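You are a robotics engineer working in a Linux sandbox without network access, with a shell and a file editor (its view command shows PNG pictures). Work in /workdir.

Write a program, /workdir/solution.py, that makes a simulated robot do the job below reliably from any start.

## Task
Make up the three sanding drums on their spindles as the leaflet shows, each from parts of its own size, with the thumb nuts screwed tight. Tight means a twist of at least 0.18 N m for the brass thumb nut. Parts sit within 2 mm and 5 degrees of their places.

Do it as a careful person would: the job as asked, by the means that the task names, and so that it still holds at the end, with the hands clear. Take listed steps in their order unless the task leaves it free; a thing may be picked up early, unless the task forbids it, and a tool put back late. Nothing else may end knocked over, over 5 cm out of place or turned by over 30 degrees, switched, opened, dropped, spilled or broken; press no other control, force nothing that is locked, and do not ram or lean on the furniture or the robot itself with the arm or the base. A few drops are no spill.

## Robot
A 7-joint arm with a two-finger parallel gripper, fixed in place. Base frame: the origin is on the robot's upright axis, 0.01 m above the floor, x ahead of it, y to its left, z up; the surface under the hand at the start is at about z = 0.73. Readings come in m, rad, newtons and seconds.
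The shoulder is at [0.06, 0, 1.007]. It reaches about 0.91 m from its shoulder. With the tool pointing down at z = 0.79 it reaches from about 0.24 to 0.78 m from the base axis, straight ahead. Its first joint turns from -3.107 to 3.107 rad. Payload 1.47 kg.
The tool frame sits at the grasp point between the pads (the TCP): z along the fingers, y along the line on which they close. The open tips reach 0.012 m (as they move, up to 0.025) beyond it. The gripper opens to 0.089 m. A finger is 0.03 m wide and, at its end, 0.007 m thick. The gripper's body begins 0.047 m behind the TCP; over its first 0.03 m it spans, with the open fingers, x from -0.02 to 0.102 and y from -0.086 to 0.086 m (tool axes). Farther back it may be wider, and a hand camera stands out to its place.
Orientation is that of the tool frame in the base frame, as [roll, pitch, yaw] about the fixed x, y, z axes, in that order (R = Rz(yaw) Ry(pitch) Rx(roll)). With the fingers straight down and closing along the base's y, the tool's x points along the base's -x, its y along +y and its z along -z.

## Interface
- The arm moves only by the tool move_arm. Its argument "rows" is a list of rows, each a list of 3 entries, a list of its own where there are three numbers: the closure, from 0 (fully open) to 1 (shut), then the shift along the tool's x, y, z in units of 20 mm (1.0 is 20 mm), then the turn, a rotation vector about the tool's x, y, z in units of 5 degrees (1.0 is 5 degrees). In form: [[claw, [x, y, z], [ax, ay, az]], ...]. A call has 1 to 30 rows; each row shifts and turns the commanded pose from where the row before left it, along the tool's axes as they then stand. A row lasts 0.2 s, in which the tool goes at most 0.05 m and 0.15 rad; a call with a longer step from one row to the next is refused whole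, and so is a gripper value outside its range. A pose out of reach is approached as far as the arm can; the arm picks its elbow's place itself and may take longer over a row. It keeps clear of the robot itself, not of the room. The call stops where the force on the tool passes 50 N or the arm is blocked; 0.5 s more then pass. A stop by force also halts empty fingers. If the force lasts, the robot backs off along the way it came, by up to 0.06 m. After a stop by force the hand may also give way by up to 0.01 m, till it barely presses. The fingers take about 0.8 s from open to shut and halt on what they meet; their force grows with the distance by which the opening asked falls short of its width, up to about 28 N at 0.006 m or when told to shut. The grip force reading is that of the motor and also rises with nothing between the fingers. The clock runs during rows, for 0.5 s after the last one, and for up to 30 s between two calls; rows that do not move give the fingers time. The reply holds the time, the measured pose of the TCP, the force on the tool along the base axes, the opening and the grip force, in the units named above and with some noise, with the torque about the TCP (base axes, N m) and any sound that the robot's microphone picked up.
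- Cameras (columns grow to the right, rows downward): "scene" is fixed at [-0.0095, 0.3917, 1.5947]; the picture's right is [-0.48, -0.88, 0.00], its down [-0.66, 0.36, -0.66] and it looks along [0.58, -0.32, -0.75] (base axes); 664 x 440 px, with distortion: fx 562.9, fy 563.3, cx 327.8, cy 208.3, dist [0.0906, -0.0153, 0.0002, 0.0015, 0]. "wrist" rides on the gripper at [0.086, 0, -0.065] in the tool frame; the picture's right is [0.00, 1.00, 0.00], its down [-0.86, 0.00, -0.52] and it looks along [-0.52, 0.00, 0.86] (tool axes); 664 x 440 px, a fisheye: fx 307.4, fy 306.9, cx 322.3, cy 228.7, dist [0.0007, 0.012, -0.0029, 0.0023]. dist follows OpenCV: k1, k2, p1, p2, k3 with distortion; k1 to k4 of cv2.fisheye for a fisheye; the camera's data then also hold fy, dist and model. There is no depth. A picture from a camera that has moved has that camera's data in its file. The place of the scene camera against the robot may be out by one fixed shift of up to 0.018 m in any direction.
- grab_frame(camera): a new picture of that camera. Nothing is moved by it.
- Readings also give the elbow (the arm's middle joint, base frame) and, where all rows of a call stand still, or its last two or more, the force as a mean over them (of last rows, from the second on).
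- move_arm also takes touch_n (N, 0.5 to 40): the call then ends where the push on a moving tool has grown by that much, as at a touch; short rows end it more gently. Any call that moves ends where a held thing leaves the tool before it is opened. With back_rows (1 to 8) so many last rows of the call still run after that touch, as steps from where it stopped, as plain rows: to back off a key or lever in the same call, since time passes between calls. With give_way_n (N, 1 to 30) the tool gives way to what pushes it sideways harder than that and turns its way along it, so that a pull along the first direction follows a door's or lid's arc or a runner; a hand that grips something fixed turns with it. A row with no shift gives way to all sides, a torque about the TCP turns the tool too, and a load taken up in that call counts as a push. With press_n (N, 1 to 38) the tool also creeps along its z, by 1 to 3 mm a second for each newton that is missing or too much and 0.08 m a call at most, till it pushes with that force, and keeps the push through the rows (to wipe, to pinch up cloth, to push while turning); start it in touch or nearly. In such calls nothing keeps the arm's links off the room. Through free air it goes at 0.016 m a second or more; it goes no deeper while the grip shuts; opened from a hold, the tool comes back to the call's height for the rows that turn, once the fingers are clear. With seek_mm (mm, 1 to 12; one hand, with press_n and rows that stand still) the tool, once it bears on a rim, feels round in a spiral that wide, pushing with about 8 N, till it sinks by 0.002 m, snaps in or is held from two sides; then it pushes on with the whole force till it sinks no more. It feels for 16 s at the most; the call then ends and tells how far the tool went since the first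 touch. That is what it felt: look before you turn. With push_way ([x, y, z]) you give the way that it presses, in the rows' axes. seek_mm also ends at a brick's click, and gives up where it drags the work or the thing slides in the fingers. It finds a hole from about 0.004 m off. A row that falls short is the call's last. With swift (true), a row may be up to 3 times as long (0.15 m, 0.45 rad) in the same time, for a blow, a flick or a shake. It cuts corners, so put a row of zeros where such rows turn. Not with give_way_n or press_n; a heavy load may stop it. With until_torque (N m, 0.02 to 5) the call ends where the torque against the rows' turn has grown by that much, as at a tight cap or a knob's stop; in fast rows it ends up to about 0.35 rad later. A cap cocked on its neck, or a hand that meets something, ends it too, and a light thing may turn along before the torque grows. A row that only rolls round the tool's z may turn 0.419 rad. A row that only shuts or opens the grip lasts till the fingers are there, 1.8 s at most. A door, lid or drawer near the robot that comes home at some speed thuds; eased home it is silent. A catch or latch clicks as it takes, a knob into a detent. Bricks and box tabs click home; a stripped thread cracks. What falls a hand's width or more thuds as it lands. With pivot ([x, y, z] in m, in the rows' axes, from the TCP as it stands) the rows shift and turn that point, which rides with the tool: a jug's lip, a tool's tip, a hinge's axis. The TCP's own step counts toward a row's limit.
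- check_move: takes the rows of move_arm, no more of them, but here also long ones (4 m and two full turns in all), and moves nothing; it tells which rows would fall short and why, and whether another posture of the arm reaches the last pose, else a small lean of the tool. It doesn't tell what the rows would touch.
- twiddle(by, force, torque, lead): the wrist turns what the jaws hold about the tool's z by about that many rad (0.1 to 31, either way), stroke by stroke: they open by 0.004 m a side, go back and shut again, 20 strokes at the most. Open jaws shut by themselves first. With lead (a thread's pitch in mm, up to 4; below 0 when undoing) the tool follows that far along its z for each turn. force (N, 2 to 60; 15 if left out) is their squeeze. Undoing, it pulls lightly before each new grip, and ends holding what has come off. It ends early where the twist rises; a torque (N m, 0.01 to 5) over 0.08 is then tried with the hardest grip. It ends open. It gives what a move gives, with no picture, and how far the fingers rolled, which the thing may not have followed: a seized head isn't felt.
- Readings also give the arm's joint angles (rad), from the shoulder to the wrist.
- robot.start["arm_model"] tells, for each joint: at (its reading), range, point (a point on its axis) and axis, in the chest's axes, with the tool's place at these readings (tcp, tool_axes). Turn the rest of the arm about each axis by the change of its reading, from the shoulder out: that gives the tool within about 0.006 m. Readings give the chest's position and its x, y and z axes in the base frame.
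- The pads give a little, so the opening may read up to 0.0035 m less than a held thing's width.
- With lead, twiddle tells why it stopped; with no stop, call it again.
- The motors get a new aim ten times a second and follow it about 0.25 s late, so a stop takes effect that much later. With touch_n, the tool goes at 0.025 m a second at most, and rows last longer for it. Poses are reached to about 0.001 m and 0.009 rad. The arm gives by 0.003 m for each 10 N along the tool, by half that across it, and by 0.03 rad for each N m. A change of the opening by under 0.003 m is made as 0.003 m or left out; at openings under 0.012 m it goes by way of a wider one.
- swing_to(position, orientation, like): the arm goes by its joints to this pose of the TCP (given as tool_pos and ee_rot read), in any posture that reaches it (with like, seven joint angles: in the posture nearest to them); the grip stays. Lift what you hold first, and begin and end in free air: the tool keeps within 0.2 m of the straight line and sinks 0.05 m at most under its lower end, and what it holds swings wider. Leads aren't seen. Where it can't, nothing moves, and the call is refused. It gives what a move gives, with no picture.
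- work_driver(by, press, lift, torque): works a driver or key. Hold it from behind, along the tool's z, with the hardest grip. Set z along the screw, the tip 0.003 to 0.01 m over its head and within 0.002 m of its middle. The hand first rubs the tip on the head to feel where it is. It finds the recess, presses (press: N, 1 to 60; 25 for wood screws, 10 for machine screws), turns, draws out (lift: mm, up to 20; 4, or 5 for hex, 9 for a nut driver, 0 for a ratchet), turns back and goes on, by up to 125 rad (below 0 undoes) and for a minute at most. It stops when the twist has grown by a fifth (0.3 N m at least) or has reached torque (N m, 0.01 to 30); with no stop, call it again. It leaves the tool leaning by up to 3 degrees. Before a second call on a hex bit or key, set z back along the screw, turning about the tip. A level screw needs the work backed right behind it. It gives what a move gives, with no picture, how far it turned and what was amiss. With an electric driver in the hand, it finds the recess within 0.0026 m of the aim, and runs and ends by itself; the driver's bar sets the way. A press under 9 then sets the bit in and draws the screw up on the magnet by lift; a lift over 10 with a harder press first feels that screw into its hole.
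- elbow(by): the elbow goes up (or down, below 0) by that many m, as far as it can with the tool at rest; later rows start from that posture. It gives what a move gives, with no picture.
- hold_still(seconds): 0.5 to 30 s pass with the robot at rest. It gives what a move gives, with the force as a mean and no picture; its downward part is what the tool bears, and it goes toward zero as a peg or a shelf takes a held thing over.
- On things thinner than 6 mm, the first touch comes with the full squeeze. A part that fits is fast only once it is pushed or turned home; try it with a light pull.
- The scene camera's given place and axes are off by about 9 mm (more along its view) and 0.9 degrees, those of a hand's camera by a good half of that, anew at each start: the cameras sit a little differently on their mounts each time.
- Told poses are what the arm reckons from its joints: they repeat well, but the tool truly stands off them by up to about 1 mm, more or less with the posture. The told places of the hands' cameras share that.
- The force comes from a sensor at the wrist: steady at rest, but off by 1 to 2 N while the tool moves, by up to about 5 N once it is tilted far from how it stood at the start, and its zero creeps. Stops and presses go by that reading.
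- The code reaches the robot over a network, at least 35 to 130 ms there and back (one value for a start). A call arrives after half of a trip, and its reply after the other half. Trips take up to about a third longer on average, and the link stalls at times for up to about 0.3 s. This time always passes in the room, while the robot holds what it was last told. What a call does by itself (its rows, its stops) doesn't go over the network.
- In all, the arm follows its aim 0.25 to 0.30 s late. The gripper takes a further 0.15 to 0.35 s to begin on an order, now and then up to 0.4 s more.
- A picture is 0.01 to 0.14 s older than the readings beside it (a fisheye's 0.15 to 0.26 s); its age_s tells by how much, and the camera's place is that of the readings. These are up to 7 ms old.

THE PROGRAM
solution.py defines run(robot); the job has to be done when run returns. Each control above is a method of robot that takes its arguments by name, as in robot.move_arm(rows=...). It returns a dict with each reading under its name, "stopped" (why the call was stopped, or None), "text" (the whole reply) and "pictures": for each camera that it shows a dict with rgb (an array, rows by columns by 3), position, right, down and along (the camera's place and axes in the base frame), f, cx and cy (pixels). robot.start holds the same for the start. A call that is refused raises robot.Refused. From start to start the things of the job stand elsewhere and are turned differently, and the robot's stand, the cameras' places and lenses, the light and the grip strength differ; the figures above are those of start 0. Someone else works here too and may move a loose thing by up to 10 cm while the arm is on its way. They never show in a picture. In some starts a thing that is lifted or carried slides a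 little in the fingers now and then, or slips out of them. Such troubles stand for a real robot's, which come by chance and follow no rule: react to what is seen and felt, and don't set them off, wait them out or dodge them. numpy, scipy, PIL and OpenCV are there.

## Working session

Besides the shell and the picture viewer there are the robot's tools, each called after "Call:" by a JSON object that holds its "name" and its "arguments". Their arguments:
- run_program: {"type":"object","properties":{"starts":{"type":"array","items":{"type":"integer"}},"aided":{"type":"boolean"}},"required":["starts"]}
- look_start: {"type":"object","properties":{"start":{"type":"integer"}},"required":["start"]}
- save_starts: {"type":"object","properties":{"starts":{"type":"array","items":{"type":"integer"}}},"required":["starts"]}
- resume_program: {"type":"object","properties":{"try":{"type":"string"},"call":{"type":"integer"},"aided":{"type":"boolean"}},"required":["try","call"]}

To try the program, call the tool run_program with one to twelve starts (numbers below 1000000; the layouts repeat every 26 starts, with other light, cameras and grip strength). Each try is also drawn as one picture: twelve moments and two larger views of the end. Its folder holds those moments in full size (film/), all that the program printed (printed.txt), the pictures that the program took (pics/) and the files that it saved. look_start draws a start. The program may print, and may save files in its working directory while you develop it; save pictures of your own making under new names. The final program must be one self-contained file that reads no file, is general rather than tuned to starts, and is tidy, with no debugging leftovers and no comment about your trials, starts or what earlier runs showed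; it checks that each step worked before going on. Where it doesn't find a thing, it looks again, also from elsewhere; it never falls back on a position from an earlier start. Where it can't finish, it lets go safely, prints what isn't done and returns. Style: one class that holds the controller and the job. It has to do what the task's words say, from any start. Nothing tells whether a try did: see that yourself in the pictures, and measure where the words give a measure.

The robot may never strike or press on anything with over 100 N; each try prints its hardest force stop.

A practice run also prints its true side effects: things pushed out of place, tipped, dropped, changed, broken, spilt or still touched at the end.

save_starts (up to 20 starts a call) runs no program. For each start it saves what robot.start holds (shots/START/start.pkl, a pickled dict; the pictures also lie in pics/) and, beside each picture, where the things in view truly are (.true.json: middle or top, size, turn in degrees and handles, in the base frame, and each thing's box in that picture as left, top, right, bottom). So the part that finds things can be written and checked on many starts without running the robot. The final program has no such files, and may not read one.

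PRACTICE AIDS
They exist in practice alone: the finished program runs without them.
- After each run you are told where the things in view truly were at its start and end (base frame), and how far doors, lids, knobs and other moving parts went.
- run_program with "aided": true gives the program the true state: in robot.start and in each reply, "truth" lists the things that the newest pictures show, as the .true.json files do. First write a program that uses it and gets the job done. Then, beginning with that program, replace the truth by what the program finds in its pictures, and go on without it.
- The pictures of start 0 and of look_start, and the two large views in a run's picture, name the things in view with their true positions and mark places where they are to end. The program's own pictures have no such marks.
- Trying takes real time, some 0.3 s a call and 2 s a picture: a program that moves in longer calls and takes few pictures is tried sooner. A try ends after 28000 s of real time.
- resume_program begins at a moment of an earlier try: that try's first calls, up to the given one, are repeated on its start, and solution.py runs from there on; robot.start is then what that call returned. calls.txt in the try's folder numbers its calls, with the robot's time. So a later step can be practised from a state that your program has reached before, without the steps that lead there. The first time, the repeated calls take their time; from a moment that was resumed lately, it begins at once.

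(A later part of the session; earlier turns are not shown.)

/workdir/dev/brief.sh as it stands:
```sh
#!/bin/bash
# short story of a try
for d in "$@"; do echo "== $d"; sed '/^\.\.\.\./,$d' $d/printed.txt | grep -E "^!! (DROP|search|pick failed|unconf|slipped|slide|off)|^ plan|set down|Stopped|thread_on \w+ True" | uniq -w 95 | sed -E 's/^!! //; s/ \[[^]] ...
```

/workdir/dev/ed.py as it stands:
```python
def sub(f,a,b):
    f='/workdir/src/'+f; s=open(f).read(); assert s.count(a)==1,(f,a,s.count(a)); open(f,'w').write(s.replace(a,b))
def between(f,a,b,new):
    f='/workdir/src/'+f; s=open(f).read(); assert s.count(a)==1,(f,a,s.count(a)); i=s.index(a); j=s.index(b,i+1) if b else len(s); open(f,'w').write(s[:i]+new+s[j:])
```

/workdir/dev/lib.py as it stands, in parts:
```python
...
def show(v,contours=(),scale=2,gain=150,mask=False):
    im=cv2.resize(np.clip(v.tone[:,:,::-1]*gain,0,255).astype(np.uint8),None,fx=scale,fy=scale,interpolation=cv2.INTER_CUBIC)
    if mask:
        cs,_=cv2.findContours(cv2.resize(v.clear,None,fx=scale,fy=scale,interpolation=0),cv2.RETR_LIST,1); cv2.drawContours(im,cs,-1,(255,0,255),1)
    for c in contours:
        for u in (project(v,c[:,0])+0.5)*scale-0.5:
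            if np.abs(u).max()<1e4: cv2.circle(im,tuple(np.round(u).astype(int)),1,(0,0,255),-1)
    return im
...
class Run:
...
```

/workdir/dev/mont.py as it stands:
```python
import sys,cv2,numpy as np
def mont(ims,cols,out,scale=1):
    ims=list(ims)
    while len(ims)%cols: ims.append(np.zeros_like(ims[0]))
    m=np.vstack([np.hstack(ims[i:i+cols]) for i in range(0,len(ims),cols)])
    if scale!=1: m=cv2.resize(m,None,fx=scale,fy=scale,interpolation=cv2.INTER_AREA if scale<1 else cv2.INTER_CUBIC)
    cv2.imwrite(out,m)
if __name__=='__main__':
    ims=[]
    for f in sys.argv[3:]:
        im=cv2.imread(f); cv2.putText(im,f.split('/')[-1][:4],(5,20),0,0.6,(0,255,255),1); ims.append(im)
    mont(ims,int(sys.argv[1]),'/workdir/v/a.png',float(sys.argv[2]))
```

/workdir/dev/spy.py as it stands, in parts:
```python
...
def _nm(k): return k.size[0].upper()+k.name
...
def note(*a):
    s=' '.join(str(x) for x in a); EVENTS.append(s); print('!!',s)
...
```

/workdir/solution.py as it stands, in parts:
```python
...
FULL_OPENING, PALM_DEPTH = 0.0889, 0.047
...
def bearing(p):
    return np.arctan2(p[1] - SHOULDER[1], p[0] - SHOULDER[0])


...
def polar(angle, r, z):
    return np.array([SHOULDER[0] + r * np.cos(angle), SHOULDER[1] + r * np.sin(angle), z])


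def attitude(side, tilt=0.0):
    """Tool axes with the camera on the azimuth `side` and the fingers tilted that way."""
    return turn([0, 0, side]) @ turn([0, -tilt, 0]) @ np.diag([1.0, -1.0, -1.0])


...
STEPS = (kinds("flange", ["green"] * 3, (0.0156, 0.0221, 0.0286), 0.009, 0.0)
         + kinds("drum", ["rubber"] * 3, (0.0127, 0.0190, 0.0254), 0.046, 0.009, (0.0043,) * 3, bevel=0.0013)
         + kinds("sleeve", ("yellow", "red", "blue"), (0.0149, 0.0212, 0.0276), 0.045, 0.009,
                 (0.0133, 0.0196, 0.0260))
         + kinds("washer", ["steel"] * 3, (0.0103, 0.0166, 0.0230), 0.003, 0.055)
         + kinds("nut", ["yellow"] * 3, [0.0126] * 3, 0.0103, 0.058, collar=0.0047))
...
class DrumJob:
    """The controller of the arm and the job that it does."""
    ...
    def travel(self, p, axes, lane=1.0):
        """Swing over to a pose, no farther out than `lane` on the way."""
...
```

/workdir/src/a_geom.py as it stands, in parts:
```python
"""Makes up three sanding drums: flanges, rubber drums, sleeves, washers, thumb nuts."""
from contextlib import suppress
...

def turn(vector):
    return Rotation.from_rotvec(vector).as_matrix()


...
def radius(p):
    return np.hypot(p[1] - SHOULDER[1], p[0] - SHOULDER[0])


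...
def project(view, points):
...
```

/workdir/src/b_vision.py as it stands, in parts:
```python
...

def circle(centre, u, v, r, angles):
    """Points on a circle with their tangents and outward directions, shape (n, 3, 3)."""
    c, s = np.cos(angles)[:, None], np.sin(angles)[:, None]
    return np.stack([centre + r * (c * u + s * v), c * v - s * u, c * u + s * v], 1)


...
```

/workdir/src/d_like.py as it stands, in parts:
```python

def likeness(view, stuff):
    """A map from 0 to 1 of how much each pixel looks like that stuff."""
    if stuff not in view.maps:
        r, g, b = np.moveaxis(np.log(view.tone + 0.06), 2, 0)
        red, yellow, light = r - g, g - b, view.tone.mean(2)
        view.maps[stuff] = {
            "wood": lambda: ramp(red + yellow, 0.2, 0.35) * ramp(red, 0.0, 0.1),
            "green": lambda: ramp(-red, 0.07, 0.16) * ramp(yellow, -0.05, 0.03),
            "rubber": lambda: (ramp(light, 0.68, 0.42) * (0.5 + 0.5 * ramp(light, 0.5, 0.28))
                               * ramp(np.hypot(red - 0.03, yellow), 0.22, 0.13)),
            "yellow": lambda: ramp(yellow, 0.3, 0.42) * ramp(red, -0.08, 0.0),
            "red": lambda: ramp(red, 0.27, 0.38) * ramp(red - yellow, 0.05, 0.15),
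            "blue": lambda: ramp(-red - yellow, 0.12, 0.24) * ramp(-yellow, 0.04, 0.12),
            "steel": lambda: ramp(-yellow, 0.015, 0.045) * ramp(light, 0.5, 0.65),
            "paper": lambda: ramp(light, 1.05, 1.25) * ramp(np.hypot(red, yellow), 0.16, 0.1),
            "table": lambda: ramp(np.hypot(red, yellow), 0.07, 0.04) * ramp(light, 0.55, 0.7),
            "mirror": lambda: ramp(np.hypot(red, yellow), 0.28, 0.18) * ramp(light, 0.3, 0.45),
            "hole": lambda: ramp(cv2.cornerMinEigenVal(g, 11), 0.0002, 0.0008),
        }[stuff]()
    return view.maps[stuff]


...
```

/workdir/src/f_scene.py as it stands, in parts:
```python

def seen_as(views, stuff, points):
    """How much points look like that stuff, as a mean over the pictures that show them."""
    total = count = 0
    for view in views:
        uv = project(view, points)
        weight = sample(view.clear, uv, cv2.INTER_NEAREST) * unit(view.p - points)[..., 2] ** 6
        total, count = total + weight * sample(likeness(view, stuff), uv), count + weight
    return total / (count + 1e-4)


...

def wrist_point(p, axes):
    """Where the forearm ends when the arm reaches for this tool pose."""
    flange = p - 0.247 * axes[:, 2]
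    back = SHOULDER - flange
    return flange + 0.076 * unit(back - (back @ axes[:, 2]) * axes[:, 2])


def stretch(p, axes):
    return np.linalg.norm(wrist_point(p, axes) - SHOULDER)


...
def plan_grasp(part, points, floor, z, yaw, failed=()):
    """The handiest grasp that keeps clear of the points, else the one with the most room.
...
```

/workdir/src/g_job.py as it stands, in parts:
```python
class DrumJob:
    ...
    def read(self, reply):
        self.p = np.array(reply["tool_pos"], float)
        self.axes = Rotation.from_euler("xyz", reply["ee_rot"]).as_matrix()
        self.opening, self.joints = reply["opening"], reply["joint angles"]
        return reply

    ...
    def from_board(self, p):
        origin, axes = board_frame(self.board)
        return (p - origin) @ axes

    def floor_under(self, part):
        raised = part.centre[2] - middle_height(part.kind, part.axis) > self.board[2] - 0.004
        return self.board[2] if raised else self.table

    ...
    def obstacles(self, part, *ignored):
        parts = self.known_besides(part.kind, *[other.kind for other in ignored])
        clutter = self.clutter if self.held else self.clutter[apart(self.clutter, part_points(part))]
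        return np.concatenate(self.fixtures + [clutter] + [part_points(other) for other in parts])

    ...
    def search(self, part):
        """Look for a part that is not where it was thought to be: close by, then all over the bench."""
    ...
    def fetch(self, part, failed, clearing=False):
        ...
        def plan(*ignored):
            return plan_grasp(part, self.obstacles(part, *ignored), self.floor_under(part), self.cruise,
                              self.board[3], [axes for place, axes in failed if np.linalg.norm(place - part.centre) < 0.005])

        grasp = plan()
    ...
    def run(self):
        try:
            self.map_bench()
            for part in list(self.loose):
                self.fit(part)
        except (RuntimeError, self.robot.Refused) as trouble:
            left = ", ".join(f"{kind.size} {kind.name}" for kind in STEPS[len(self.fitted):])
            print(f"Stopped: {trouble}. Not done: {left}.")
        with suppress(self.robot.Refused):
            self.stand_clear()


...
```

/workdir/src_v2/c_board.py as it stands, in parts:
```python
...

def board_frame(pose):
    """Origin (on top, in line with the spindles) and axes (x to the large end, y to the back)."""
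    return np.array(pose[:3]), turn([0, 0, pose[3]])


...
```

```bash
cd /workdir && grep -n "Mwasher\|Snut\|stop" runs/027_start54/printed.txt | sed -n 1,400p | awk 'NR>20' | cut -c1-230 | grep -n -A60 "DROP Mwasher" | head -110; python3 - <<'E'
exec(open('dev/lib.py').read())
R=Run('027_start54')
ims=[show(R[i],scale=1) for i in (206,207,208,209,210,211)]
cv2.imwrite('/tmp/a.png',np.vstack([np.hstack(ims[:2]),np.hstack(ims[2:4]),np.hstack(ims[4:])]))
E
```

```text
1:194:!! DROP Mwasher 835 [ 90. 149. 120.]
2-195:  pick Mwasher False call 836 [-0.435, 1.192, 0.0, 0.442, -0.002, 1.506, -1.557] 0.0448
3-196:!! pick failed Mwasher 836
4-197:!! search Mwasher True call 836 v 162 + 4 moved 29 at [ 85. 125. -19.] tilt 9 score 1.91 err (1.6, 9) cpu 1
5-198: plan Mwasher [ 0.6849 -0.2944  0.7375] [ 0.1613 -0.0141  0.9868] r 0.691 side 20 tilt 25 lean 9 gap 0.0 width 33 margin 8 square False stretch 0.527 cpu 0.3
6-199:!! tight Mwasher 0.0
7-200: plan Mwasher [ 0.6849 -0.2944  0.7375] [ 0.1613 -0.0141  0.9868] r 0.691 side 20 tilt 15 lean 9 gap 3.5 width 33 margin 8 square False stretch 0.562 cpu 0.1
8-201: plan Snut [ 0.7146 -0.2879  0.7443] [-0.  0.  1.] r 0.715 side 38 tilt 15 lean 0 gap 5.4 width 25 margin 8 square False stretch 0.588 cpu 0.1
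9-202:!! search Snut True call 859 v 167 + 4 moved 0 at [ 76. 154. -12.] tilt 0 score 1.55 err (1.5, 0) cpu 1
10-203: plan Mwasher [ 0.6849 -0.2944  0.7375] [ 0.1613 -0.0141  0.9868] r 0.691 side 20 tilt 25 lean 0 gap -0.3 width 33 margin 4 square False stretch 0.527 cpu 0.3
11-204:!! tight Mwasher -0.3
12-205: plan Mwasher [ 0.6849 -0.2944  0.7375] [ 0.1613 -0.0141  0.9868] r 0.691 side 20 tilt 15 lean 9 gap 3.5 width 33 margin 8 square False stretch 0.562 cpu 0.1
13-206: plan Snut [ 0.7146 -0.2876  0.7443] [ 0. -0.  1.] r 0.715 side -22 tilt 15 lean 0 gap 3.6 width 25 margin 8 square False stretch 0.578 cpu 0.1
14-207:!! search Snut True call 880 v 172 + 4 moved 0 at [ 76. 154. -12.] tilt 0 score 1.55 err (1.3, 0) cpu 1
15-208: plan Mwasher [ 0.6849 -0.2944  0.7375] [ 0.1613 -0.0141  0.9868] r 0.691 side 20 tilt 25 lean 9 gap -0.1 width 33 margin 8 square False stretch 0.527 cpu 0.3
16-209:!! tight Mwasher -0.1
17-210: plan Mwasher [ 0.6849 -0.2944  0.7375] [ 0.1613 -0.0141  0.9868] r 0.691 side 20 tilt 15 lean 9 gap 3.5 width 33 margin 8 square False stretch 0.562 cpu 0.1
18-211: plan Snut [ 0.7146 -0.2878  0.7443] [-0. -0.  1.] r 0.715 side 18 tilt 25 lean 0 gap 5.3 width 25 margin 8 square False stretch 0.543 cpu 0.3
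19-212:!! search Snut True call 901 v 177 + 4 moved 3 at [ 79. 153. -17.] tilt 23 score 1.90 err (4.9, 0) cpu 1
20-213: plan Mwasher [ 0.6849 -0.2944  0.7375] [ 0.1613 -0.0141  0.9868] r 0.691 side 20 tilt 25 lean 9 gap 3.6 width 33 margin 8 square False stretch 0.527 cpu 0.1
21-214:!! search Mwasher True call 922 v 182 + 4 moved 0 at [ 85. 125. -20.] tilt 0 score 1.85 err (3.1, 9) cpu 1
22-215: plan Mwasher [ 0.6848 -0.2947  0.7359] [0. 0. 1.] r 0.691 side 10 tilt 15 lean 0 gap 0.5 width 33 margin 8 square False stretch 0.562 cpu 1.8
23-216:!! tight Mwasher 0.5
24-217: plan Mwasher [ 0.6848 -0.2947  0.7359] [0. 0. 1.] r 0.691 side -0 tilt 15 lean 0 gap 3.7 width 33 margin 8 square False stretch 0.561 cpu 1.0
25-218: plan Snut [ 0.714  -0.2909  0.7398] [0.0598 0.3868 0.9202] r 0.716 side -75 tilt 25 lean -23 gap 1.3 width 25 margin 8 square False stretch 0.620 cpu 0.1
26-219:!! tight Snut 1.3
27-220:!! search Snut True call 943 v 187 + 4 moved 2 at [ 77. 153. -17.] tilt 10 score 1.97 err (4.8, 0) cpu 1
28-221: plan Mwasher [ 0.6848 -0.2947  0.7359] [0. 0. 1.] r 0.691 side 10 tilt 25 lean 0 gap 0.5 width 33 margin 8 square False stretch 0.524 cpu 2.0
29-222:!! tight Mwasher 0.5
30-223: plan Mwasher [ 0.6848 -0.2947  0.7359] [0. 0. 1.] r 0.691 side -0 tilt 15 lean 0 gap 3.7 width 33 margin 8 square False stretch 0.561 cpu 1.0
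31-224: plan Snut [ 0.7137 -0.2894  0.7395] [0.1101 0.1287 0.9856] r 0.715 side 73 tilt 43 lean 10 gap 2.4 width 25 margin 8 square False stretch 0.613 cpu 0.1
32-225:!! tight Snut 2.4
33-226:!! search Snut True call 964 v 192 + 4 moved 2 at [ 76. 154. -12.] tilt 0 score 1.60 err (1.6, 0) cpu 1
34-227: plan Mwasher [ 0.6848 -0.2947  0.7359] [0. 0. 1.] r 0.691 side 30 tilt 15 lean 0 gap 0.5 width 33 margin 4 square False stretch 0.568 cpu 2.0
35-228:!! tight Mwasher 0.5
36-229: plan Mwasher [ 0.6848 -0.2947  0.7359] [0. 0. 1.] r 0.691 side -0 tilt 15 lean 0 gap 3.7 width 33 margin 8 square False stretch 0.561 cpu 1.1
37-230: plan Snut [ 0.7149 -0.2877  0.7443] [0. 0. 1.] r 0.715 side -132 tilt -15 lean 0 gap 3.4 width 25 margin 8 square False stretch 0.597 cpu 0.1
38-231:!! search Snut True call 985 v 197 + 4 moved 3 at [ 78. 152. -18.] tilt 21 score 1.92 err (5.7, 0) cpu 1
39-232: plan Mwasher [ 0.6848 -0.2947  0.7359] [0. 0. 1.] r 0.691 side 10 tilt 25 lean 0 gap 0.5 width 33 margin 8 square False stretch 0.524 cpu 2.0
40-233:!! tight Mwasher 0.5
41-234: plan Mwasher [ 0.6848 -0.2947  0.7359] [0. 0. 1.] r 0.691 side -0 tilt 15 lean 0 gap 3.7 width 33 margin 8 square False stretch 0.561 cpu 1.1
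42-235: plan Snut [ 0.7132 -0.2903  0.7388] [0.1766 0.3187 0.9313] r 0.715 side 85 tilt 15 lean 21 gap 0.6 width 25 margin 8 square False stretch 0.636 cpu 0.0
43-236:!! tight Snut 0.6
44-237:!! search Snut True call 1006 v 202 + 4 moved 3 at [ 76. 154. -12.] tilt 0 score 1.60 err (1.5, 0) cpu 1
45-238: plan Mwasher [ 0.6848 -0.2947  0.7359] [0. 0. 1.] r 0.691 side 30 tilt 15 lean 0 gap 0.5 width 33 margin 4 square False stretch 0.568 cpu 2.1
46-239:!! tight Mwasher 0.5
47-240: plan Mwasher [ 0.6848 -0.2947  0.7359] [0. 0. 1.] r 0.691 side -0 tilt 15 lean 0 gap 3.7 width 33 margin 8 square False stretch 0.561 cpu 1.1
48-241: plan Snut [ 0.7148 -0.2878  0.7443] [0. 0. 1.] r 0.715 side 58 tilt 25 lean 0 gap 4.1 width 25 margin 8 square False stretch 0.590 cpu 0.2
49-242:!! search Snut True call 1027 v 207 + 4 moved 0 at [ 76. 154. -12.] tilt 0 score 1.60 err (1.6, 0) cpu 1
50-243: plan Mwasher [ 0.6848 -0.2947  0.7359] [0. 0. 1.] r 0.691 side 30 tilt 15 lean 0 gap 0.5 width 33 margin 4 square False stretch 0.568 cpu 2.1
51-244:!! tight Mwasher 0.5
52-245: plan Mwasher [ 0.6848 -0.2947  0.7359] [0. 0. 1.] r 0.691 side -0 tilt 15 lean 0 gap 3.7 width 33 margin 8 square False stretch 0.561 cpu 1.1
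53-246: plan Snut [ 0.7149 -0.2876  0.7443] [0. 0. 1.] r 0.715 side 68 tilt 50 lean 0 gap 3.4 width 25 margin 8 square False stretch 0.598 cpu 0.7
54-247:!! search Snut True call 1048 v 212 + 4 moved 0 at [ 76. 154. -12.] tilt 0 score 1.60 err (1.4, 0) cpu 1
55-248: plan Mwasher [ 0.6848 -0.2947  0.7359] [0. 0. 1.] r 0.691 side 30 tilt 15 lean 0 gap 0.5 width 33 margin 4 square False stretch 0.568 cpu 2.1
56-249:!! tight Mwasher 0.5
57-250: plan Mwasher [ 0.6848 -0.2947  0.7359] [0. 0. 1.] r 0.691 side -0 tilt 15 lean 0 gap 3.7 width 33 margin 8 square False stretch 0.561 cpu 1.1
58-251: plan Snut [ 0.7149 -0.2879  0.7443] [0. 0. 1.] r 0.715 side -22 tilt 43 lean 0 gap 1.9 width 25 margin 8 square False stretch 0.503 cpu 0.9
59-252:!! tight Snut 1.9
60-253:!! search Snut True call 1069 v 217 + 4 moved 0 at [ 76. 154. -12.] tilt 0 score 1.59 err (1.6, 0) cpu 1
61-254: plan Mwasher [ 0.6848 -0.2947  0.7359] [0. 0. 1.] r 0.691 side 30 tilt 15 lean 0 gap 0.5 width 33 margin 4 square False stretch 0.568 cpu 2.2
```

View /tmp/a.png

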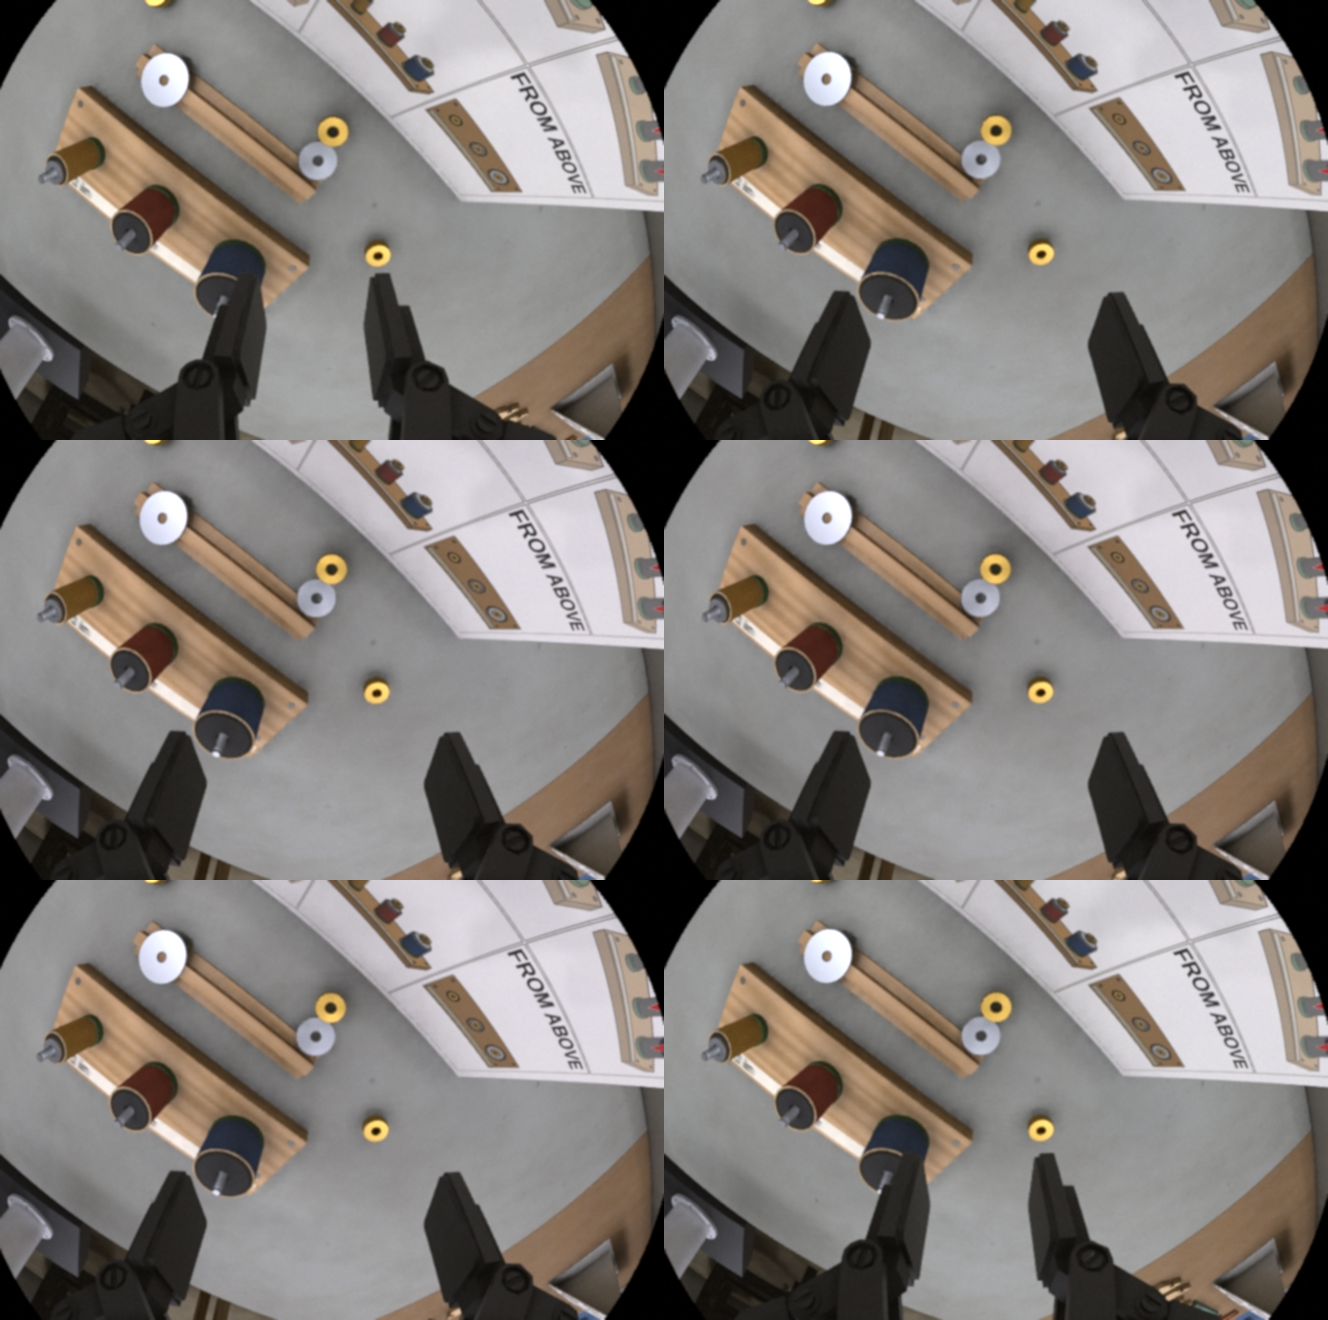

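```bash
cd /workdir && sed -n 826,862p runs/027_start54/calls.txt | cut -c1-300; sed -n 186,196p runs/027_start54/printed.txt | cut -c1-250; python3 - <<'E'
exec(open('dev/lib.py').read())
R=Run('027_start54')
for i in range(158,172):
    d=R.log[i]; print(i,d['tag'],d['call'],d['tool_p'],d['tool_axes'][:,2],stretch(d['tool_p'],d['tool_axes']))
print(R.job.cruise,R.job.joints)
E
```

```text
826 1315.4 s move_arm
827 1316.6 s move_arm
828 1317.8 s move_arm
829 1319.7 s move_arm
830 1320.8 s hold_still
831 1320.8 s grab_frame
832 1322.3 s move_arm
833 1324.4 s move_arm
834 1325.4 s move_arm
835 1327.0 s move_arm
836 1328.6 s move_arm
837 1330.5 s move_arm
838 1331.7 s move_arm
839 1333.2 s move_arm
840 1334.0 s move_arm
841 1334.8 s move_arm
842 1335.9 s hold_still
843 1336.0 s grab_frame
844 1336.8 s move_arm
845 1337.6 s move_arm
846 1338.6 s hold_still
847 1338.7 s grab_frame
848 1339.5 s move_arm
849 1340.3 s move_arm
850 1341.4 s hold_still
851 1341.4 s grab_frame
852 1342.3 s move_arm
853 1343.1 s move_arm
854 1344.1 s hold_still
855 1344.2 s grab_frame
856 1346.2 s move_arm
857 1348.2 s move_arm
858 1349.2 s hold_still
859 1349.3 s grab_frame
860 1350.9 s move_arm
861 1351.7 s move_arm
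862 1352.5 s move_arm
  pick Swasher True call 802 [0.033, 0.527, -0.089, 1.532, 0.047, 1.086, 0.026] 0.0212
  in hand: true-believed [-0.1  0.4 -1. ] 0 view 157
   stop 810 move_arm touch [0.5779, -0.1037, 0.8545] [0.4, 0.5, -1.0] 0.0212
  thread_on Swasher True call 811 [ 0. -0.  2.] 25.3
  confirm check_place Swasher view 158 call 817 True edges 0.79 colour 0.85 shift [-0.4  0.2] err [-0.1  0.6 -0.1]
 plan Mwasher [ 0.6616 -0.2772  0.7499] [-0. -0.  1.] r 0.662 side 89 tilt 0 lean 0 gap 6.7 width 33 margin 8 square True stretch 0.586 cpu 0.2
  confirm fetch Mwasher view 159 call 822 True edges 1.00 colour 0.96 shift [0.1 0.1] err [ 0.7  0.9 -0.1]
  confirm pick Mwasher view 160 call 825 True edges 1.00 colour 0.92 shift [-0.2 -0.3] err [ 0.5  0.6 -0.1]
!! DROP Mwasher 835 [ 90. 149. 120.]
  pick Mwasher False call 836 [-0.435, 1.192, 0.0, 0.442, -0.002, 1.506, -1.557] 0.0448
!! pick failed Mwasher 836
158 check_place 817 [ 0.5779 -0.1034  0.8952] [ 0.0017  0.0061 -1.    ] 0.47178719750700276
159 fetch 822 [ 0.6614 -0.2779  0.8953] [ 0.0018 -0.0023 -1.    ] 0.6012875045423748
160 pick 825 [ 0.6612 -0.2775  0.7878] [ 0.0016 -0.0019 -1.    ] 0.5862938450302833
161 pick 831 [ 0.6622 -0.2779  0.7693] [-0.0007 -0.0012 -1.    ] 0.5873443192437131
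162 look_from 843 [ 0.6876 -0.2916  0.8968] [-0.0047 -0.0001 -1.    ] 0.6321095703334565
163 look_from 847 [ 0.6857 -0.2908  0.8978] [-0.0047  0.0002 -1.    ] 0.6303292897551509
164 look_from 851 [ 0.6858 -0.2909  0.8977] [-0.0129  0.0037 -0.9999] 0.6328018892883065
165 look_from 855 [ 0.6847 -0.2905  0.8986] [-0.0127  0.004  -0.9999] 0.6318751669764568
166 fetch 859 [ 0.6849 -0.2904  0.8985] [-0.0127  0.004  -0.9999] 0.6318945370253595
167 look_from 864 [ 0.6848 -0.29    0.8996] [-0.0127  0.004  -0.9999] 0.6319779193037506
168 look_from 868 [ 0.6849 -0.2906  0.8995] [-0.0128  0.0039 -0.9999] 0.6322176817453824
169 look_from 872 [ 0.6859 -0.2908  0.9006] [-0.0129  0.0037 -0.9999] 0.6334160676355188
170 look_from 876 [ 0.6848 -0.2902  0.901 ] [-0.0078  0.0047 -1.    ] 0.6312066855486304
171 fetch 880 [ 0.6848 -0.2902  0.901 ] [-0.0078  0.0047 -1.    ] 0.631217442846769
0.8955010650127079 [-0.48, 1.333, -0.044, -0.054, 0.066, 1.841, -0.658]
```

```bash
cd /workdir && cat src/*.py > solution.py && cat >> solution.py <<'E'

class T:
    def __init__(s,r): s.r=r; s.start=r.start; s.Refused=r.Refused
    def __getattr__(s,name):
        f=getattr(s.r,name)
        def g(**k):
            if name=='move_arm':
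                print('rows',len(k['rows']),k['rows'][:2]); print('CHECK',s.r.check_move(rows=k['rows'])['text'][:700])
            o=f(**k); print(name,o['text'][:900].replace('\n',' | ')); return o
        return g
def run(robot):
    j=DrumJob(T(robot)); j.cruise=0.8955; j.board=np.array([0.53,-0.19,0.7575,-2.0]); j.table=0.735
    print(j.p,j.joints,stretch(j.p,j.axes))
    b=bearing(j.p)
    print(j.travel(polar(b-0.12,0.5,0.935),attitude(b-0.12,0.35),0.66))
E
```

```text
(no output)
```

Call:
{"name": "resume_program", "arguments": {"try": "027_start54", "call": 839}}

```text
start 54: the program ran to its end; ended at 1334 s after 2 calls; force stops 0; side effects: none; picture: runs/028_start54/film.png
truly, at the start (base frame, m): small flange middle [0.662, 0.079, 0.739], turned -74.0 degrees; small rubber drum middle [0.664, -0.04, 0.758], turned 110.0 degrees; small sanding sleeve middle [0.504, -0.388, 0.757], turned 135.0 degrees; small washer middle [0.668, -0.209, 0.75], turned -92.0 degrees; medium flange middle [0.374, -0.05, 0.739], turned 72.0 degrees; medium rubber drum middle [0.56, 0.183, 0.758], turned 10.0 degrees; medium sanding sleeve middle [0.403, -0.338, 0.757], turned 110.0 degrees; medium washer middle [0.661, -0.278, 0.75], turned -95.0 degrees; large flange middle [0.444, -0.188, 0.739], turned 92.0 degrees; large rubber drum middle [0.55, 0.018, 0.758], turned -4.0 degrees; large sanding sleeve middle [0.544, -0.482, 0.757], turned -150.0 degrees; large washer middle [0.674, -0.144, 0.75], turned -95.0 degrees; brass thumb nut middle [0.714, -0.289, 0.742], turned -30.0 degrees; brass thumb nut middle [0.646, -0.396, 0.742], turned -45.0 degrees; brass thumb nut middle [0.736, -0.093, 0.742], turned -168.0 degrees; steel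 spacer middle [0.535, 0.251, 0.742], turned -95.0 degrees
truly, at the end (base frame, m): small flange middle [0.578, -0.105, 0.761], turned -37.0 degrees; small rubber drum middle [0.578, -0.104, 0.789], turned 155.0 degrees; small sanding sleeve middle [0.578, -0.104, 0.788], turned -8.0 degrees; small washer middle [0.577, -0.104, 0.813], turned 78.0 degrees; medium flange middle [0.569, -0.194, 0.761], turned 114.0 degrees; medium rubber drum middle [0.569, -0.194, 0.789], turned 52.0 degrees; medium sanding sleeve middle [0.569, -0.193, 0.788], turned -173.0 degrees; medium washer middle [0.685, -0.295, 0.739], turned -74.0 degrees; large flange middle [0.56, -0.289, 0.761], turned -66.0 degrees; large rubber drum middle [0.561, -0.289, 0.789], turned 31.0 degrees; large sanding sleeve middle [0.561, -0.289, 0.788], turned -126.0 degrees; large washer middle [0.674, -0.144, 0.75], turned -95.0 degrees; brass thumb nut middle [0.714, -0.289, 0.742], turned -30.0 degrees; brass thumb nut middle [0.646, -0.396, 0.742], turned -45.0 degrees; brass thumb nut middle [0.736, -0.093, 0.742], turned -168.0 degrees; sanding drum leaflet middle [0.857, -0.229, 0.867], turned -96.0 degrees
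[ 0.6941 -0.2947  0.8961] [-0.435, 1.382, 0.0, 0.023, -0.002, 1.735, -1.559] 0.6375194208235426
rows 4 [[0.0, [-0.011517031579034534, -0.9808296814108819, -0.0015390891107900184], [0.01825039278241182, -7.34028215969575e-18, -3.6500880522395576e-05]], [0.0, [-0.01151390733693347, -0.9808309253667645, 2.302787458328816e-05], [0.0, 0.0, 0.0]]]
CHECK would fall short: row 1, 2 (row 1: joint 4 at its end (1 is at the shoulder); short by 0.012 m and 0.0 rad; another posture of the arm reaches the last pose)
move_arm t: 1334.1 | tool_pos: [0.6871, -0.2916, 0.8966] | ee_rot: [-3.136, 0.002, 1.124] | force: [0.5, 0.4, -0.9] | moment: [-0.08, 0.08, -0.01] | opening: 0.0888 | gripper_force: 0.0 | joint angles: [-0.435, 1.422, 0.0, -0.058, -0.002, 1.782, -1.559] | elbow: [0.3301, -0.1249, 0.9982] | out of reach, approached as far as the arm can: row 1 (row 1: joint 4 at its end (1 is at the shoulder); short by 0.012 m and 0.0 rad) | joints allow a turn about the tool's z of: [4.538, -1.396] | chest position: [0.0, 0.0002, 1.0069] | chest axes: [[1.0, 0.0, 0.0], [0.0, 1.0, 0.0], [0.0, 0.0, 1.0]]
False
```

```bash
cd /workdir && python3 - <<'E'
exec(open('dev/lib.py').read())
R=Run('027_start56'); j=R.job
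seen=[]
for i in range(157,len(R.log)):
    for t in R.log[i]['truth']:
        if 'nut' in t['name'] and t['centre'][2]<0.8: seen.append((i,t['centre'],t['tilt'],t.get('box')))
print(seen[:5],seen[-3:],len(seen))
c=np.array(seen[-1][1]); print(j.from_board(c),radius(c),j.table)
idx=[s[0] for s in seen][:6]
ims=[]
for i in idx:
    v=R[i]; im=show(v,scale=1); u=project(v,c); cv2.circle(im,tuple(u.astype(int)),16,(0,0,255),1); ims.append(im)
while len(ims)<6: ims.append(ims[-1])
cv2.imwrite('/tmp/a.png',np.vstack([np.hstack(ims[:2]),np.hstack(ims[2:4]),np.hstack(ims[4:])]))
E
```

```text
[(157, [0.919, -0.078, 0.754], 0, None), (158, [0.919, -0.078, 0.754], 0, None), (159, [0.919, -0.078, 0.754], 0, None), (160, [0.919, -0.078, 0.754], 0, None), (161, [0.919, -0.078, 0.754], 0, None)] [(221, [0.919, -0.078, 0.754], 0, None), (222, [0.919, -0.078, 0.754], 0, None), (223, [0.919, -0.078, 0.754], 0, None)] 67
[ 0.1386  0.3033 -0.0122] 0.8625340572986089 0.7442073641293673
```

View /tmp/a.png

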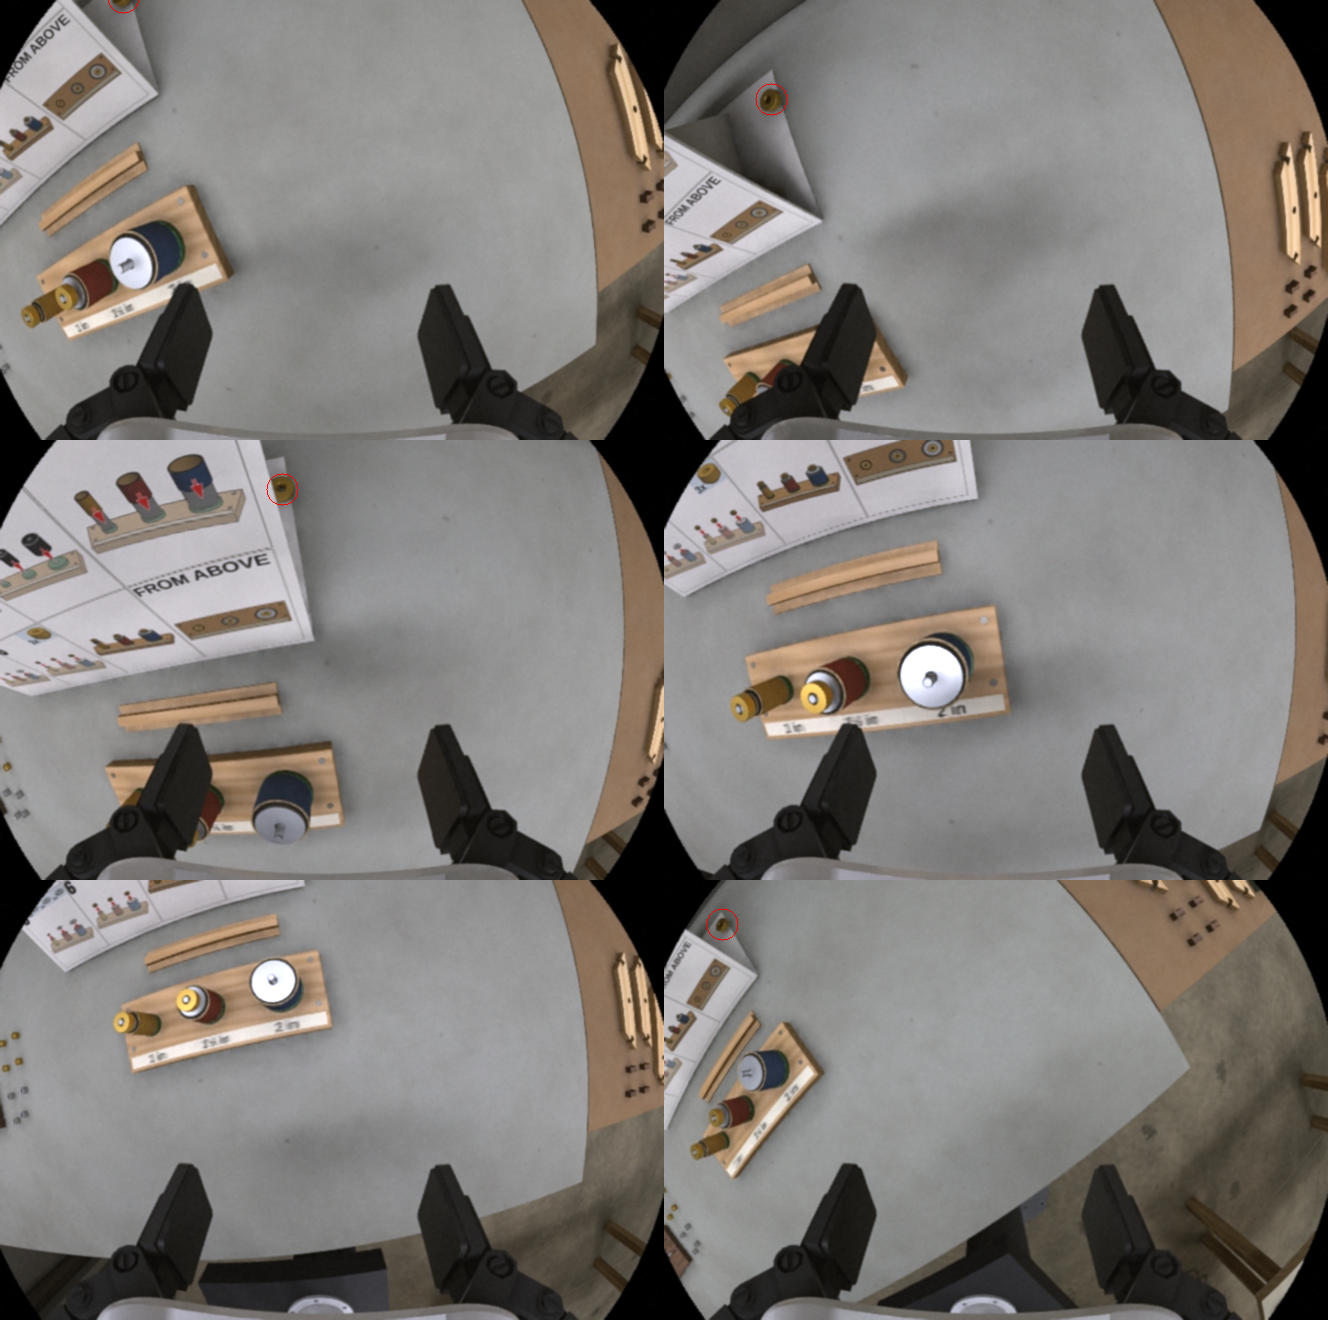

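```bash
cd /workdir && cp -r src src_v3 && python3 - <<'E'
exec(open('dev/ed.py').read())
between('g_job.py','    def right_elbow(self):','    def travel(','''    def swing(self, p, axes):
        """Go to a pose by the joints, and end with the elbow up."""
        with suppress(self.robot.Refused):
            self.read(self.robot.swing_to(
                position=p.tolist(), orientation=Rotation.from_matrix(axes).as_euler("xyz").tolist(),
                like=[float(bearing(p)), -0.3, 0.0, 2.0, 0.0, 1.0, 0.0]))

    def right_elbow(self):
        """Bring the elbow back up if it has locked straight or drifted aside."""
        if self.joints[3] < 0.4:
            self.swing(polar(bearing(self.p), radius(self.p) - 0.06, self.p[2] + 0.04), self.axes)
        if abs(self.joints[2]) > (0.9 if self.held else 0.45):
            with suppress(self.robot.Refused):
                self.read(self.robot.elbow(by=0.2))

''')
between('g_job.py','        angle = bearing(self.p)\n        with suppress','        for angle in (-0.15','''        self.swing(polar(bearing(self.p), 0.45, 1.12), attitude(bearing(self.p), 0.35))
''')
E
grep -h "pick .* True" runs/02[3-7]*/printed.txt | sed -E 's/.*\[([^]]*)\].*/\1/' | awk -F, '{print $4}' | sort -n | head -10 | tr '\n' ' '
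python3 - <<'E'
exec(open('/workdir/dev/lib.py').read())
import base64,zlib
R=Run('027_start54')
st={k:v for k,v in vars(R.job).items() if k in('mount','lens','board','table','cruise','fixtures','clutter')}
st['loose'],st['fitted']=pickle.loads(R.log[162]['state'])
code=''.join(open(f).read() for f in sorted(glob.glob('src/*.py'))+['dev/spy.py'])
code+=f'''
import base64,zlib
class Resumer(JOB):
    def map_bench(s):
        vars(s).update(pickle.loads(zlib.decompress(base64.b64decode({base64.b64encode(zlib.compress(pickle.dumps(st)))!r}))))
        for p in s.loose+s.fitted: p.kind=[k for k in STEPS if _nm(k)==_nm(p.kind)][0]
        s.claw=1-s.opening/FULL_OPENING; s.robot.n=839
    def swing(s,p,a):
        DrumJob.swing(s,p,a); note('swing',p,s.p,s.joints)
JOB=Resumer
'''
open('solution.py','w').write(code)
E
```

```text
          
```

Call:
{"name": "resume_program", "arguments": {"try": "027_start54", "call": 839}}

```text
start 54: the program ran to its end; ended at 2500 s after 456 calls; force stops 0; side effects: none; picture: runs/029_start54/film.png
truly, at the start (base frame, m): small flange middle [0.662, 0.079, 0.739], turned -74.0 degrees; small rubber drum middle [0.664, -0.04, 0.758], turned 110.0 degrees; small sanding sleeve middle [0.504, -0.388, 0.757], turned 135.0 degrees; small washer middle [0.668, -0.209, 0.75], turned -92.0 degrees; medium flange middle [0.374, -0.05, 0.739], turned 72.0 degrees; medium rubber drum middle [0.56, 0.183, 0.758], turned 10.0 degrees; medium sanding sleeve middle [0.403, -0.338, 0.757], turned 110.0 degrees; medium washer middle [0.661, -0.278, 0.75], turned -95.0 degrees; large flange middle [0.444, -0.188, 0.739], turned 92.0 degrees; large rubber drum middle [0.55, 0.018, 0.758], turned -4.0 degrees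; large sanding sleeve middle [0.544, -0.482, 0.757], turned -150.0 degrees; large washer middle [0.674, -0.144, 0.75], turned -95.0 degrees; brass thumb nut middle [0.714, -0.289, 0.742], turned -30.0 degrees; brass thumb nut middle [0.646, -0.396, 0.742], turned -45.0 degrees; brass thumb nut middle [0.736, -0.093, 0.742], turned -168.0 degrees; steel spacer middle [0.535, 0.251, 0.742], turned -95.0 degrees
truly, at the end (base frame, m): small flange middle [0.578, -0.105, 0.761], turned -37.0 degrees; small rubber drum middle [0.578, -0.104, 0.789], turned 154.0 degrees; small sanding sleeve middle [0.578, -0.104, 0.788], turned -9.0 degrees; small washer middle [0.577, -0.104, 0.813], turned 77.0 degrees; medium flange middle [0.569, -0.194, 0.761], turned 114.0 degrees; medium rubber drum middle [0.569, -0.194, 0.789], turned 51.0 degrees; medium sanding sleeve middle [0.569, -0.193, 0.788], turned -173.0 degrees; medium washer middle [0.569, -0.194, 0.813], turned -5.0 degrees; large flange middle [0.56, -0.289, 0.761], turned -66.0 degrees; large rubber drum middle [0.561, -0.289, 0.789], turned 31.0 degrees; large sanding sleeve middle [0.561, -0.289, 0.788], turned -126.0 degrees; large washer middle [0.561, -0.289, 0.813], turned 40.0 degrees; brass thumb nut middle [0.577, -0.105, 0.822], turned 39.0 degrees; brass thumb nut middle [0.56, -0.289, 0.822], turned 12.0 degrees; brass thumb nut middle [0.569, -0.194, 0.822], turned 75.0 degrees
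rist rose to the torque asked for [-0.042, 0.564, -0.572, 1.726, 0.363, 0.965, 1.976]
  twist 0.26333333333333336 call 1288
  confirm check_place Lnut view 63 call 1293 True edges 0.73 colour 0.90 shift [0.1 0. ] err None
................................................................................................................................................................................................................................................................................................................................................................................................................................................................................................................................................................................................................................................................................................................................................................................................................................................................................................................................................................................................................................................................................................................................................................................................................................................................................................................................................................................................................................................................................................................................................................................................................................................................................................................................................................................................................................................................................................................................................................................................................................................................................
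swing [ 0.6397 -0.2695  0.9362] [ 0.6395 -0.269   0.9364] [-1.059, 0.89, 1.087, 1.232, -0.775, 1.435, -1.178]
tight Mwasher -1.1
tight Mwasher 0.4
tight Mwasher -1.0
tight Mwasher 1.1
unconfirmed fetch Snut v 38 e 0.08 c 0.21 None
fitted 15 twists 0.29/7 0.30/11 0.26/8 cpu 63
```

```bash
cd /workdir && grep -h "^  pick .* True" runs/02[3-7]*/printed.txt | python3 -c "
import sys,re
v=sorted(float(re.search(r'\[(.*)\]',l)[1].split(',')[3]) for l in sys.stdin); print(v[:20],len(v))"; dev/brief.sh runs/029_start54; awk 'length>120{print FILENAME": "FNR": "length}' src/*.py; cat src/*.py > /tmp/s.py; python3 -m pyflakes /tmp/s.py 2>&1 | head; python3 - <<'E'
import re,ast
s=open('/tmp/s.py').read(); t=ast.parse(s)
names=[n.name for n in ast.walk(t) if isinstance(n,ast.FunctionDef)]+[x.id for n in t.body if isinstance(n,ast.Assign) for x in ast.walk(n.targets[0]) if isinstance(x,ast.Name)]
print([n for n in names if len(re.findall(r'\b'+n+r'\b',s))<2])
E
```

```text
[0.752, 0.754, 0.756, 0.768, 0.768, 0.77, 0.77, 0.773, 0.773, 0.777, 0.777, 0.78, 0.78, 0.78, 0.782, 0.782, 0.782, 0.784, 0.784, 0.784] 427
== runs/029_start54
search Mwasher c 839 v 0 + 4 moved 29 at [ 85 125 -18.] tilt 10 score 1.65 err None
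 plan Mwasher r 0.691 side 33 tilt 15 lean 10 gap -1.1 sq False
pick failed Mwasher 869
search Mwasher c 869 v 7 + 4 moved 2 at [ 85 127 -18.] tilt 7 score 1.56 err None
 plan Mwasher r 0.693 side 30 tilt 25 lean 7 gap 0.4 sq False
pick failed Mwasher 902
search Mwasher c 902 v 14 + 4 moved 3 at [ 88 127 -17.] tilt 10 score 1.66 err None
 plan Mwasher r 0.694 side 36 tilt 15 lean 10 gap -1.0 sq False
pick failed Mwasher 933
search Mwasher c 933 v 21 + 4 moved 13 at [100 130 -18.] tilt 7 score 1.87 err None
 plan Mwasher r 0.702 side 39 tilt 25 lean 7 gap -1.0 sq False
 plan Mwasher r 0.702 side 39 tilt 15 lean 7 gap 1.1 sq False
 plan Mwasher r 0.702 side 39 tilt 25 lean 7 gap -1.0 sq False
 set down Mwasher 32.0
 plan Mwasher r 0.652 side 4 tilt 0 lean 0 gap 20.0 sq True
 thread_on Mwasher
 plan Lwasher r 0.630 side -82 tilt 0 lean 0 gap 10.0 sq True
 thread_on Lwasher
 plan Snut r 0.715 side -22 tilt 15 lean 0 gap 8.8 sq False
unconfirmed fetch Snut v 38 e 0.08 c 0.21 None
search Snut c 1042 v 39 + 4 moved 8 at [ 78 161 -12.] tilt 0 score 1.62 err None
 plan Snut r 0.723 side -32 tilt 15 lean 0 gap 8.1 sq False
 set down Snut 15.0
 plan Snut r 0.664 side 3 tilt 0 lean 0 gap 20.0 sq True
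 thread_on Snut
 plan Mnut r 0.682 side 152 tilt 0 lean 0 gap 11.4 sq True
 thread_on Mnut
 plan Lnut r 0.707 side -1 tilt 0 lean 0 gap 20.0 sq True
 thread_on Lnut
src/g_job.py: 326: 125
python3.13: No module named pyflakes
['__init__']
```

```bash
cd /workdir && python3 - <<'E'
exec(open('dev/ed.py').read())
sub('g_job.py','''            return plan_grasp(part, self.obstacles(part, *ignored), self.floor_under(part), self.cruise,
                              self.board[3], [axes for place, axes in failed if np.linalg.norm(place - part.centre) < 0.005])
''','''            tried = [axes for place, axes in failed if np.linalg.norm(place - part.centre) < 0.005]
            return plan_grasp(part, self.obstacles(part, *ignored), self.floor_under(part), self.cruise,
                              self.board[3], tried)
''')
sub('g_job.py','except (RuntimeError, self.robot.Refused) as trouble:','except (RuntimeError, ValueError, self.robot.Refused) as trouble:')
sub('a_geom.py','"""Makes up three sanding drums: flanges, rubber drums, sleeves, washers, thumb nuts."""','''"""Makes up three sanding drums in the leaflet's order: flanges, rubber drums, sleeves, washers, thumb nuts.

The hand's camera is calibrated on the spindle board, and the parts are found by their colour, size and outline.
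Each part is looked at before it is taken, in the hand and on its spindle, and each nut's twist is measured.
"""''')
sub('a_geom.py','\n\ndef turn(vector):','\n\n# Geometry of the arm and its camera\n\ndef turn(vector):')
sub('b_vision.py','\n\ndef circle(','\n\n# Pictures and outlines\n\ndef circle(')
sub('c_board.py','\n\ndef board_frame(','\n\n# Finding the board, and calibrating the camera on it\n\ndef board_frame(')
sub('d_like.py','\n\ndef likeness(','\n\n# Finding the parts\n\ndef likeness(')
sub('f_scene.py','\n\ndef seen_as(','\n\n# What stands in the way, as clouds of points\n\ndef seen_as(')
sub('f_scene.py','\n\ndef wrist_point(','\n\n# Planning grasps and paths\n\ndef wrist_point(')
# constants all at the top
a=open('src/a_geom.py').read(); b=open('src/a_geom2.py').read()
i=a.index('\n\n# Geometry of the arm')
open('src/a_geom.py','w').write(a[:i]+b[1:]); open('src/a_geom2.py','w').write(a[i:])
E
cat src/*.py > solution.py; sed -n 1,70p solution.py; python3 -c "import solution"; awk 'length>120' solution.py; wc solution.py
```

```text
"""Makes up three sanding drums in the leaflet's order: flanges, rubber drums, sleeves, washers, thumb nuts.

The hand's camera is calibrated on the spindle board, and the parts are found by their colour, size and outline.
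Each part is looked at before it is taken, in the hand and on its spindle, and each nut's twist is measured.
"""
from contextlib import suppress
from types import SimpleNamespace as Record

import cv2
import numpy as np
from scipy import ndimage
from scipy.spatial import cKDTree
from scipy.spatial.transform import Rotation

UP = np.array([0.0, 0.0, 1.0])
SHOULDER = np.array([0.06, 0.0, 1.007])
FULL_OPENING, PALM_DEPTH = 0.0889, 0.047
STILL = [[0, 0, 0], [0, 0, 0]]
SURE, CERTAIN = 1.05, 1.5  # scores of edges plus colour: a match is believed, and no better one is sought

# The things of the job (m). The board's x runs from the small spindle to the large one, its y to the back.
BOARD_HALF, BOARD_MIDDLE, BOARD_HEIGHT = (0.1439, 0.0507), -0.0068, 0.022
LABEL_HALF, LABEL_MIDDLE = (0.1403, 0.008), -0.04515
SPINDLE_X, SPINDLE_RADIUS, SPINDLE_HEIGHT = (-0.095, -0.005, 0.090), 0.004, 0.0746
RAIL_HALF, RAIL_FOOT, RIDGE_HALF, RAIL_HEIGHT = (0.0985, 0.017), 0.004, 0.0055, 0.014
LEAFLET_HALF, LEAFLET_LENGTH, LEAFLET_DEPTH = 0.21, 0.297, 0.193
LEAFLET_SLOPE = np.array([0.0, 0.45, 0.893])
THREAD_PITCH_MM, THREAD_LENGTH, COLLAR_RADIUS = 1.25, 0.0075, 0.007
TWIST_NEEDED, TWIST_ASKED = 0.18, 0.26


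def kinds(name, stuffs, radii, h, seat, bores=(0.0049,) * 3, bevel=0.0, collar=0.0):
    """The three sizes of a part: a bored cylinder whose underside ends `seat` above the board."""
    return [Record(name=name, size=size, spindle=x, stuff=stuff, r=r, h=h, seat=seat,
                   bore=bore, bevel=bevel, collar=collar)
            for size, x, stuff, r, bore in zip(("small", "medium", "large"), SPINDLE_X, stuffs, radii, bores)]


STEPS = (kinds("flange", ["green"] * 3, (0.0156, 0.0221, 0.0286), 0.009, 0.0)
         + kinds("drum", ["rubber"] * 3, (0.0127, 0.0190, 0.0254), 0.046, 0.009, (0.0043,) * 3, bevel=0.0013)
         + kinds("sleeve", ("yellow", "red", "blue"), (0.0149, 0.0212, 0.0276), 0.045, 0.009,
                 (0.0133, 0.0196, 0.0260))
         + kinds("washer", ["steel"] * 3, (0.0103, 0.0166, 0.0230), 0.003, 0.055)
         + kinds("nut", ["yellow"] * 3, [0.0126] * 3, 0.0103, 0.058, collar=0.0047))


# Geometry of the arm and its camera

def turn(vector):
    return Rotation.from_rotvec(vector).as_matrix()


def wrap(angle):
    return (angle + np.pi) % (2 * np.pi) - np.pi


def unit(v):
    return v / (np.linalg.norm(v, axis=-1, keepdims=True) + 1e-12)


def bearing(p):
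    return np.arctan2(p[1] - SHOULDER[1], p[0] - SHOULDER[0])


def radius(p):
    return np.hypot(p[1] - SHOULDER[1], p[0] - SHOULDER[0])


def polar(angle, r, z):
    return np.array([SHOULDER[0] + r * np.cos(angle), SHOULDER[1] + r * np.sin(angle), z])
 1321  8396 65756 solution.py
```

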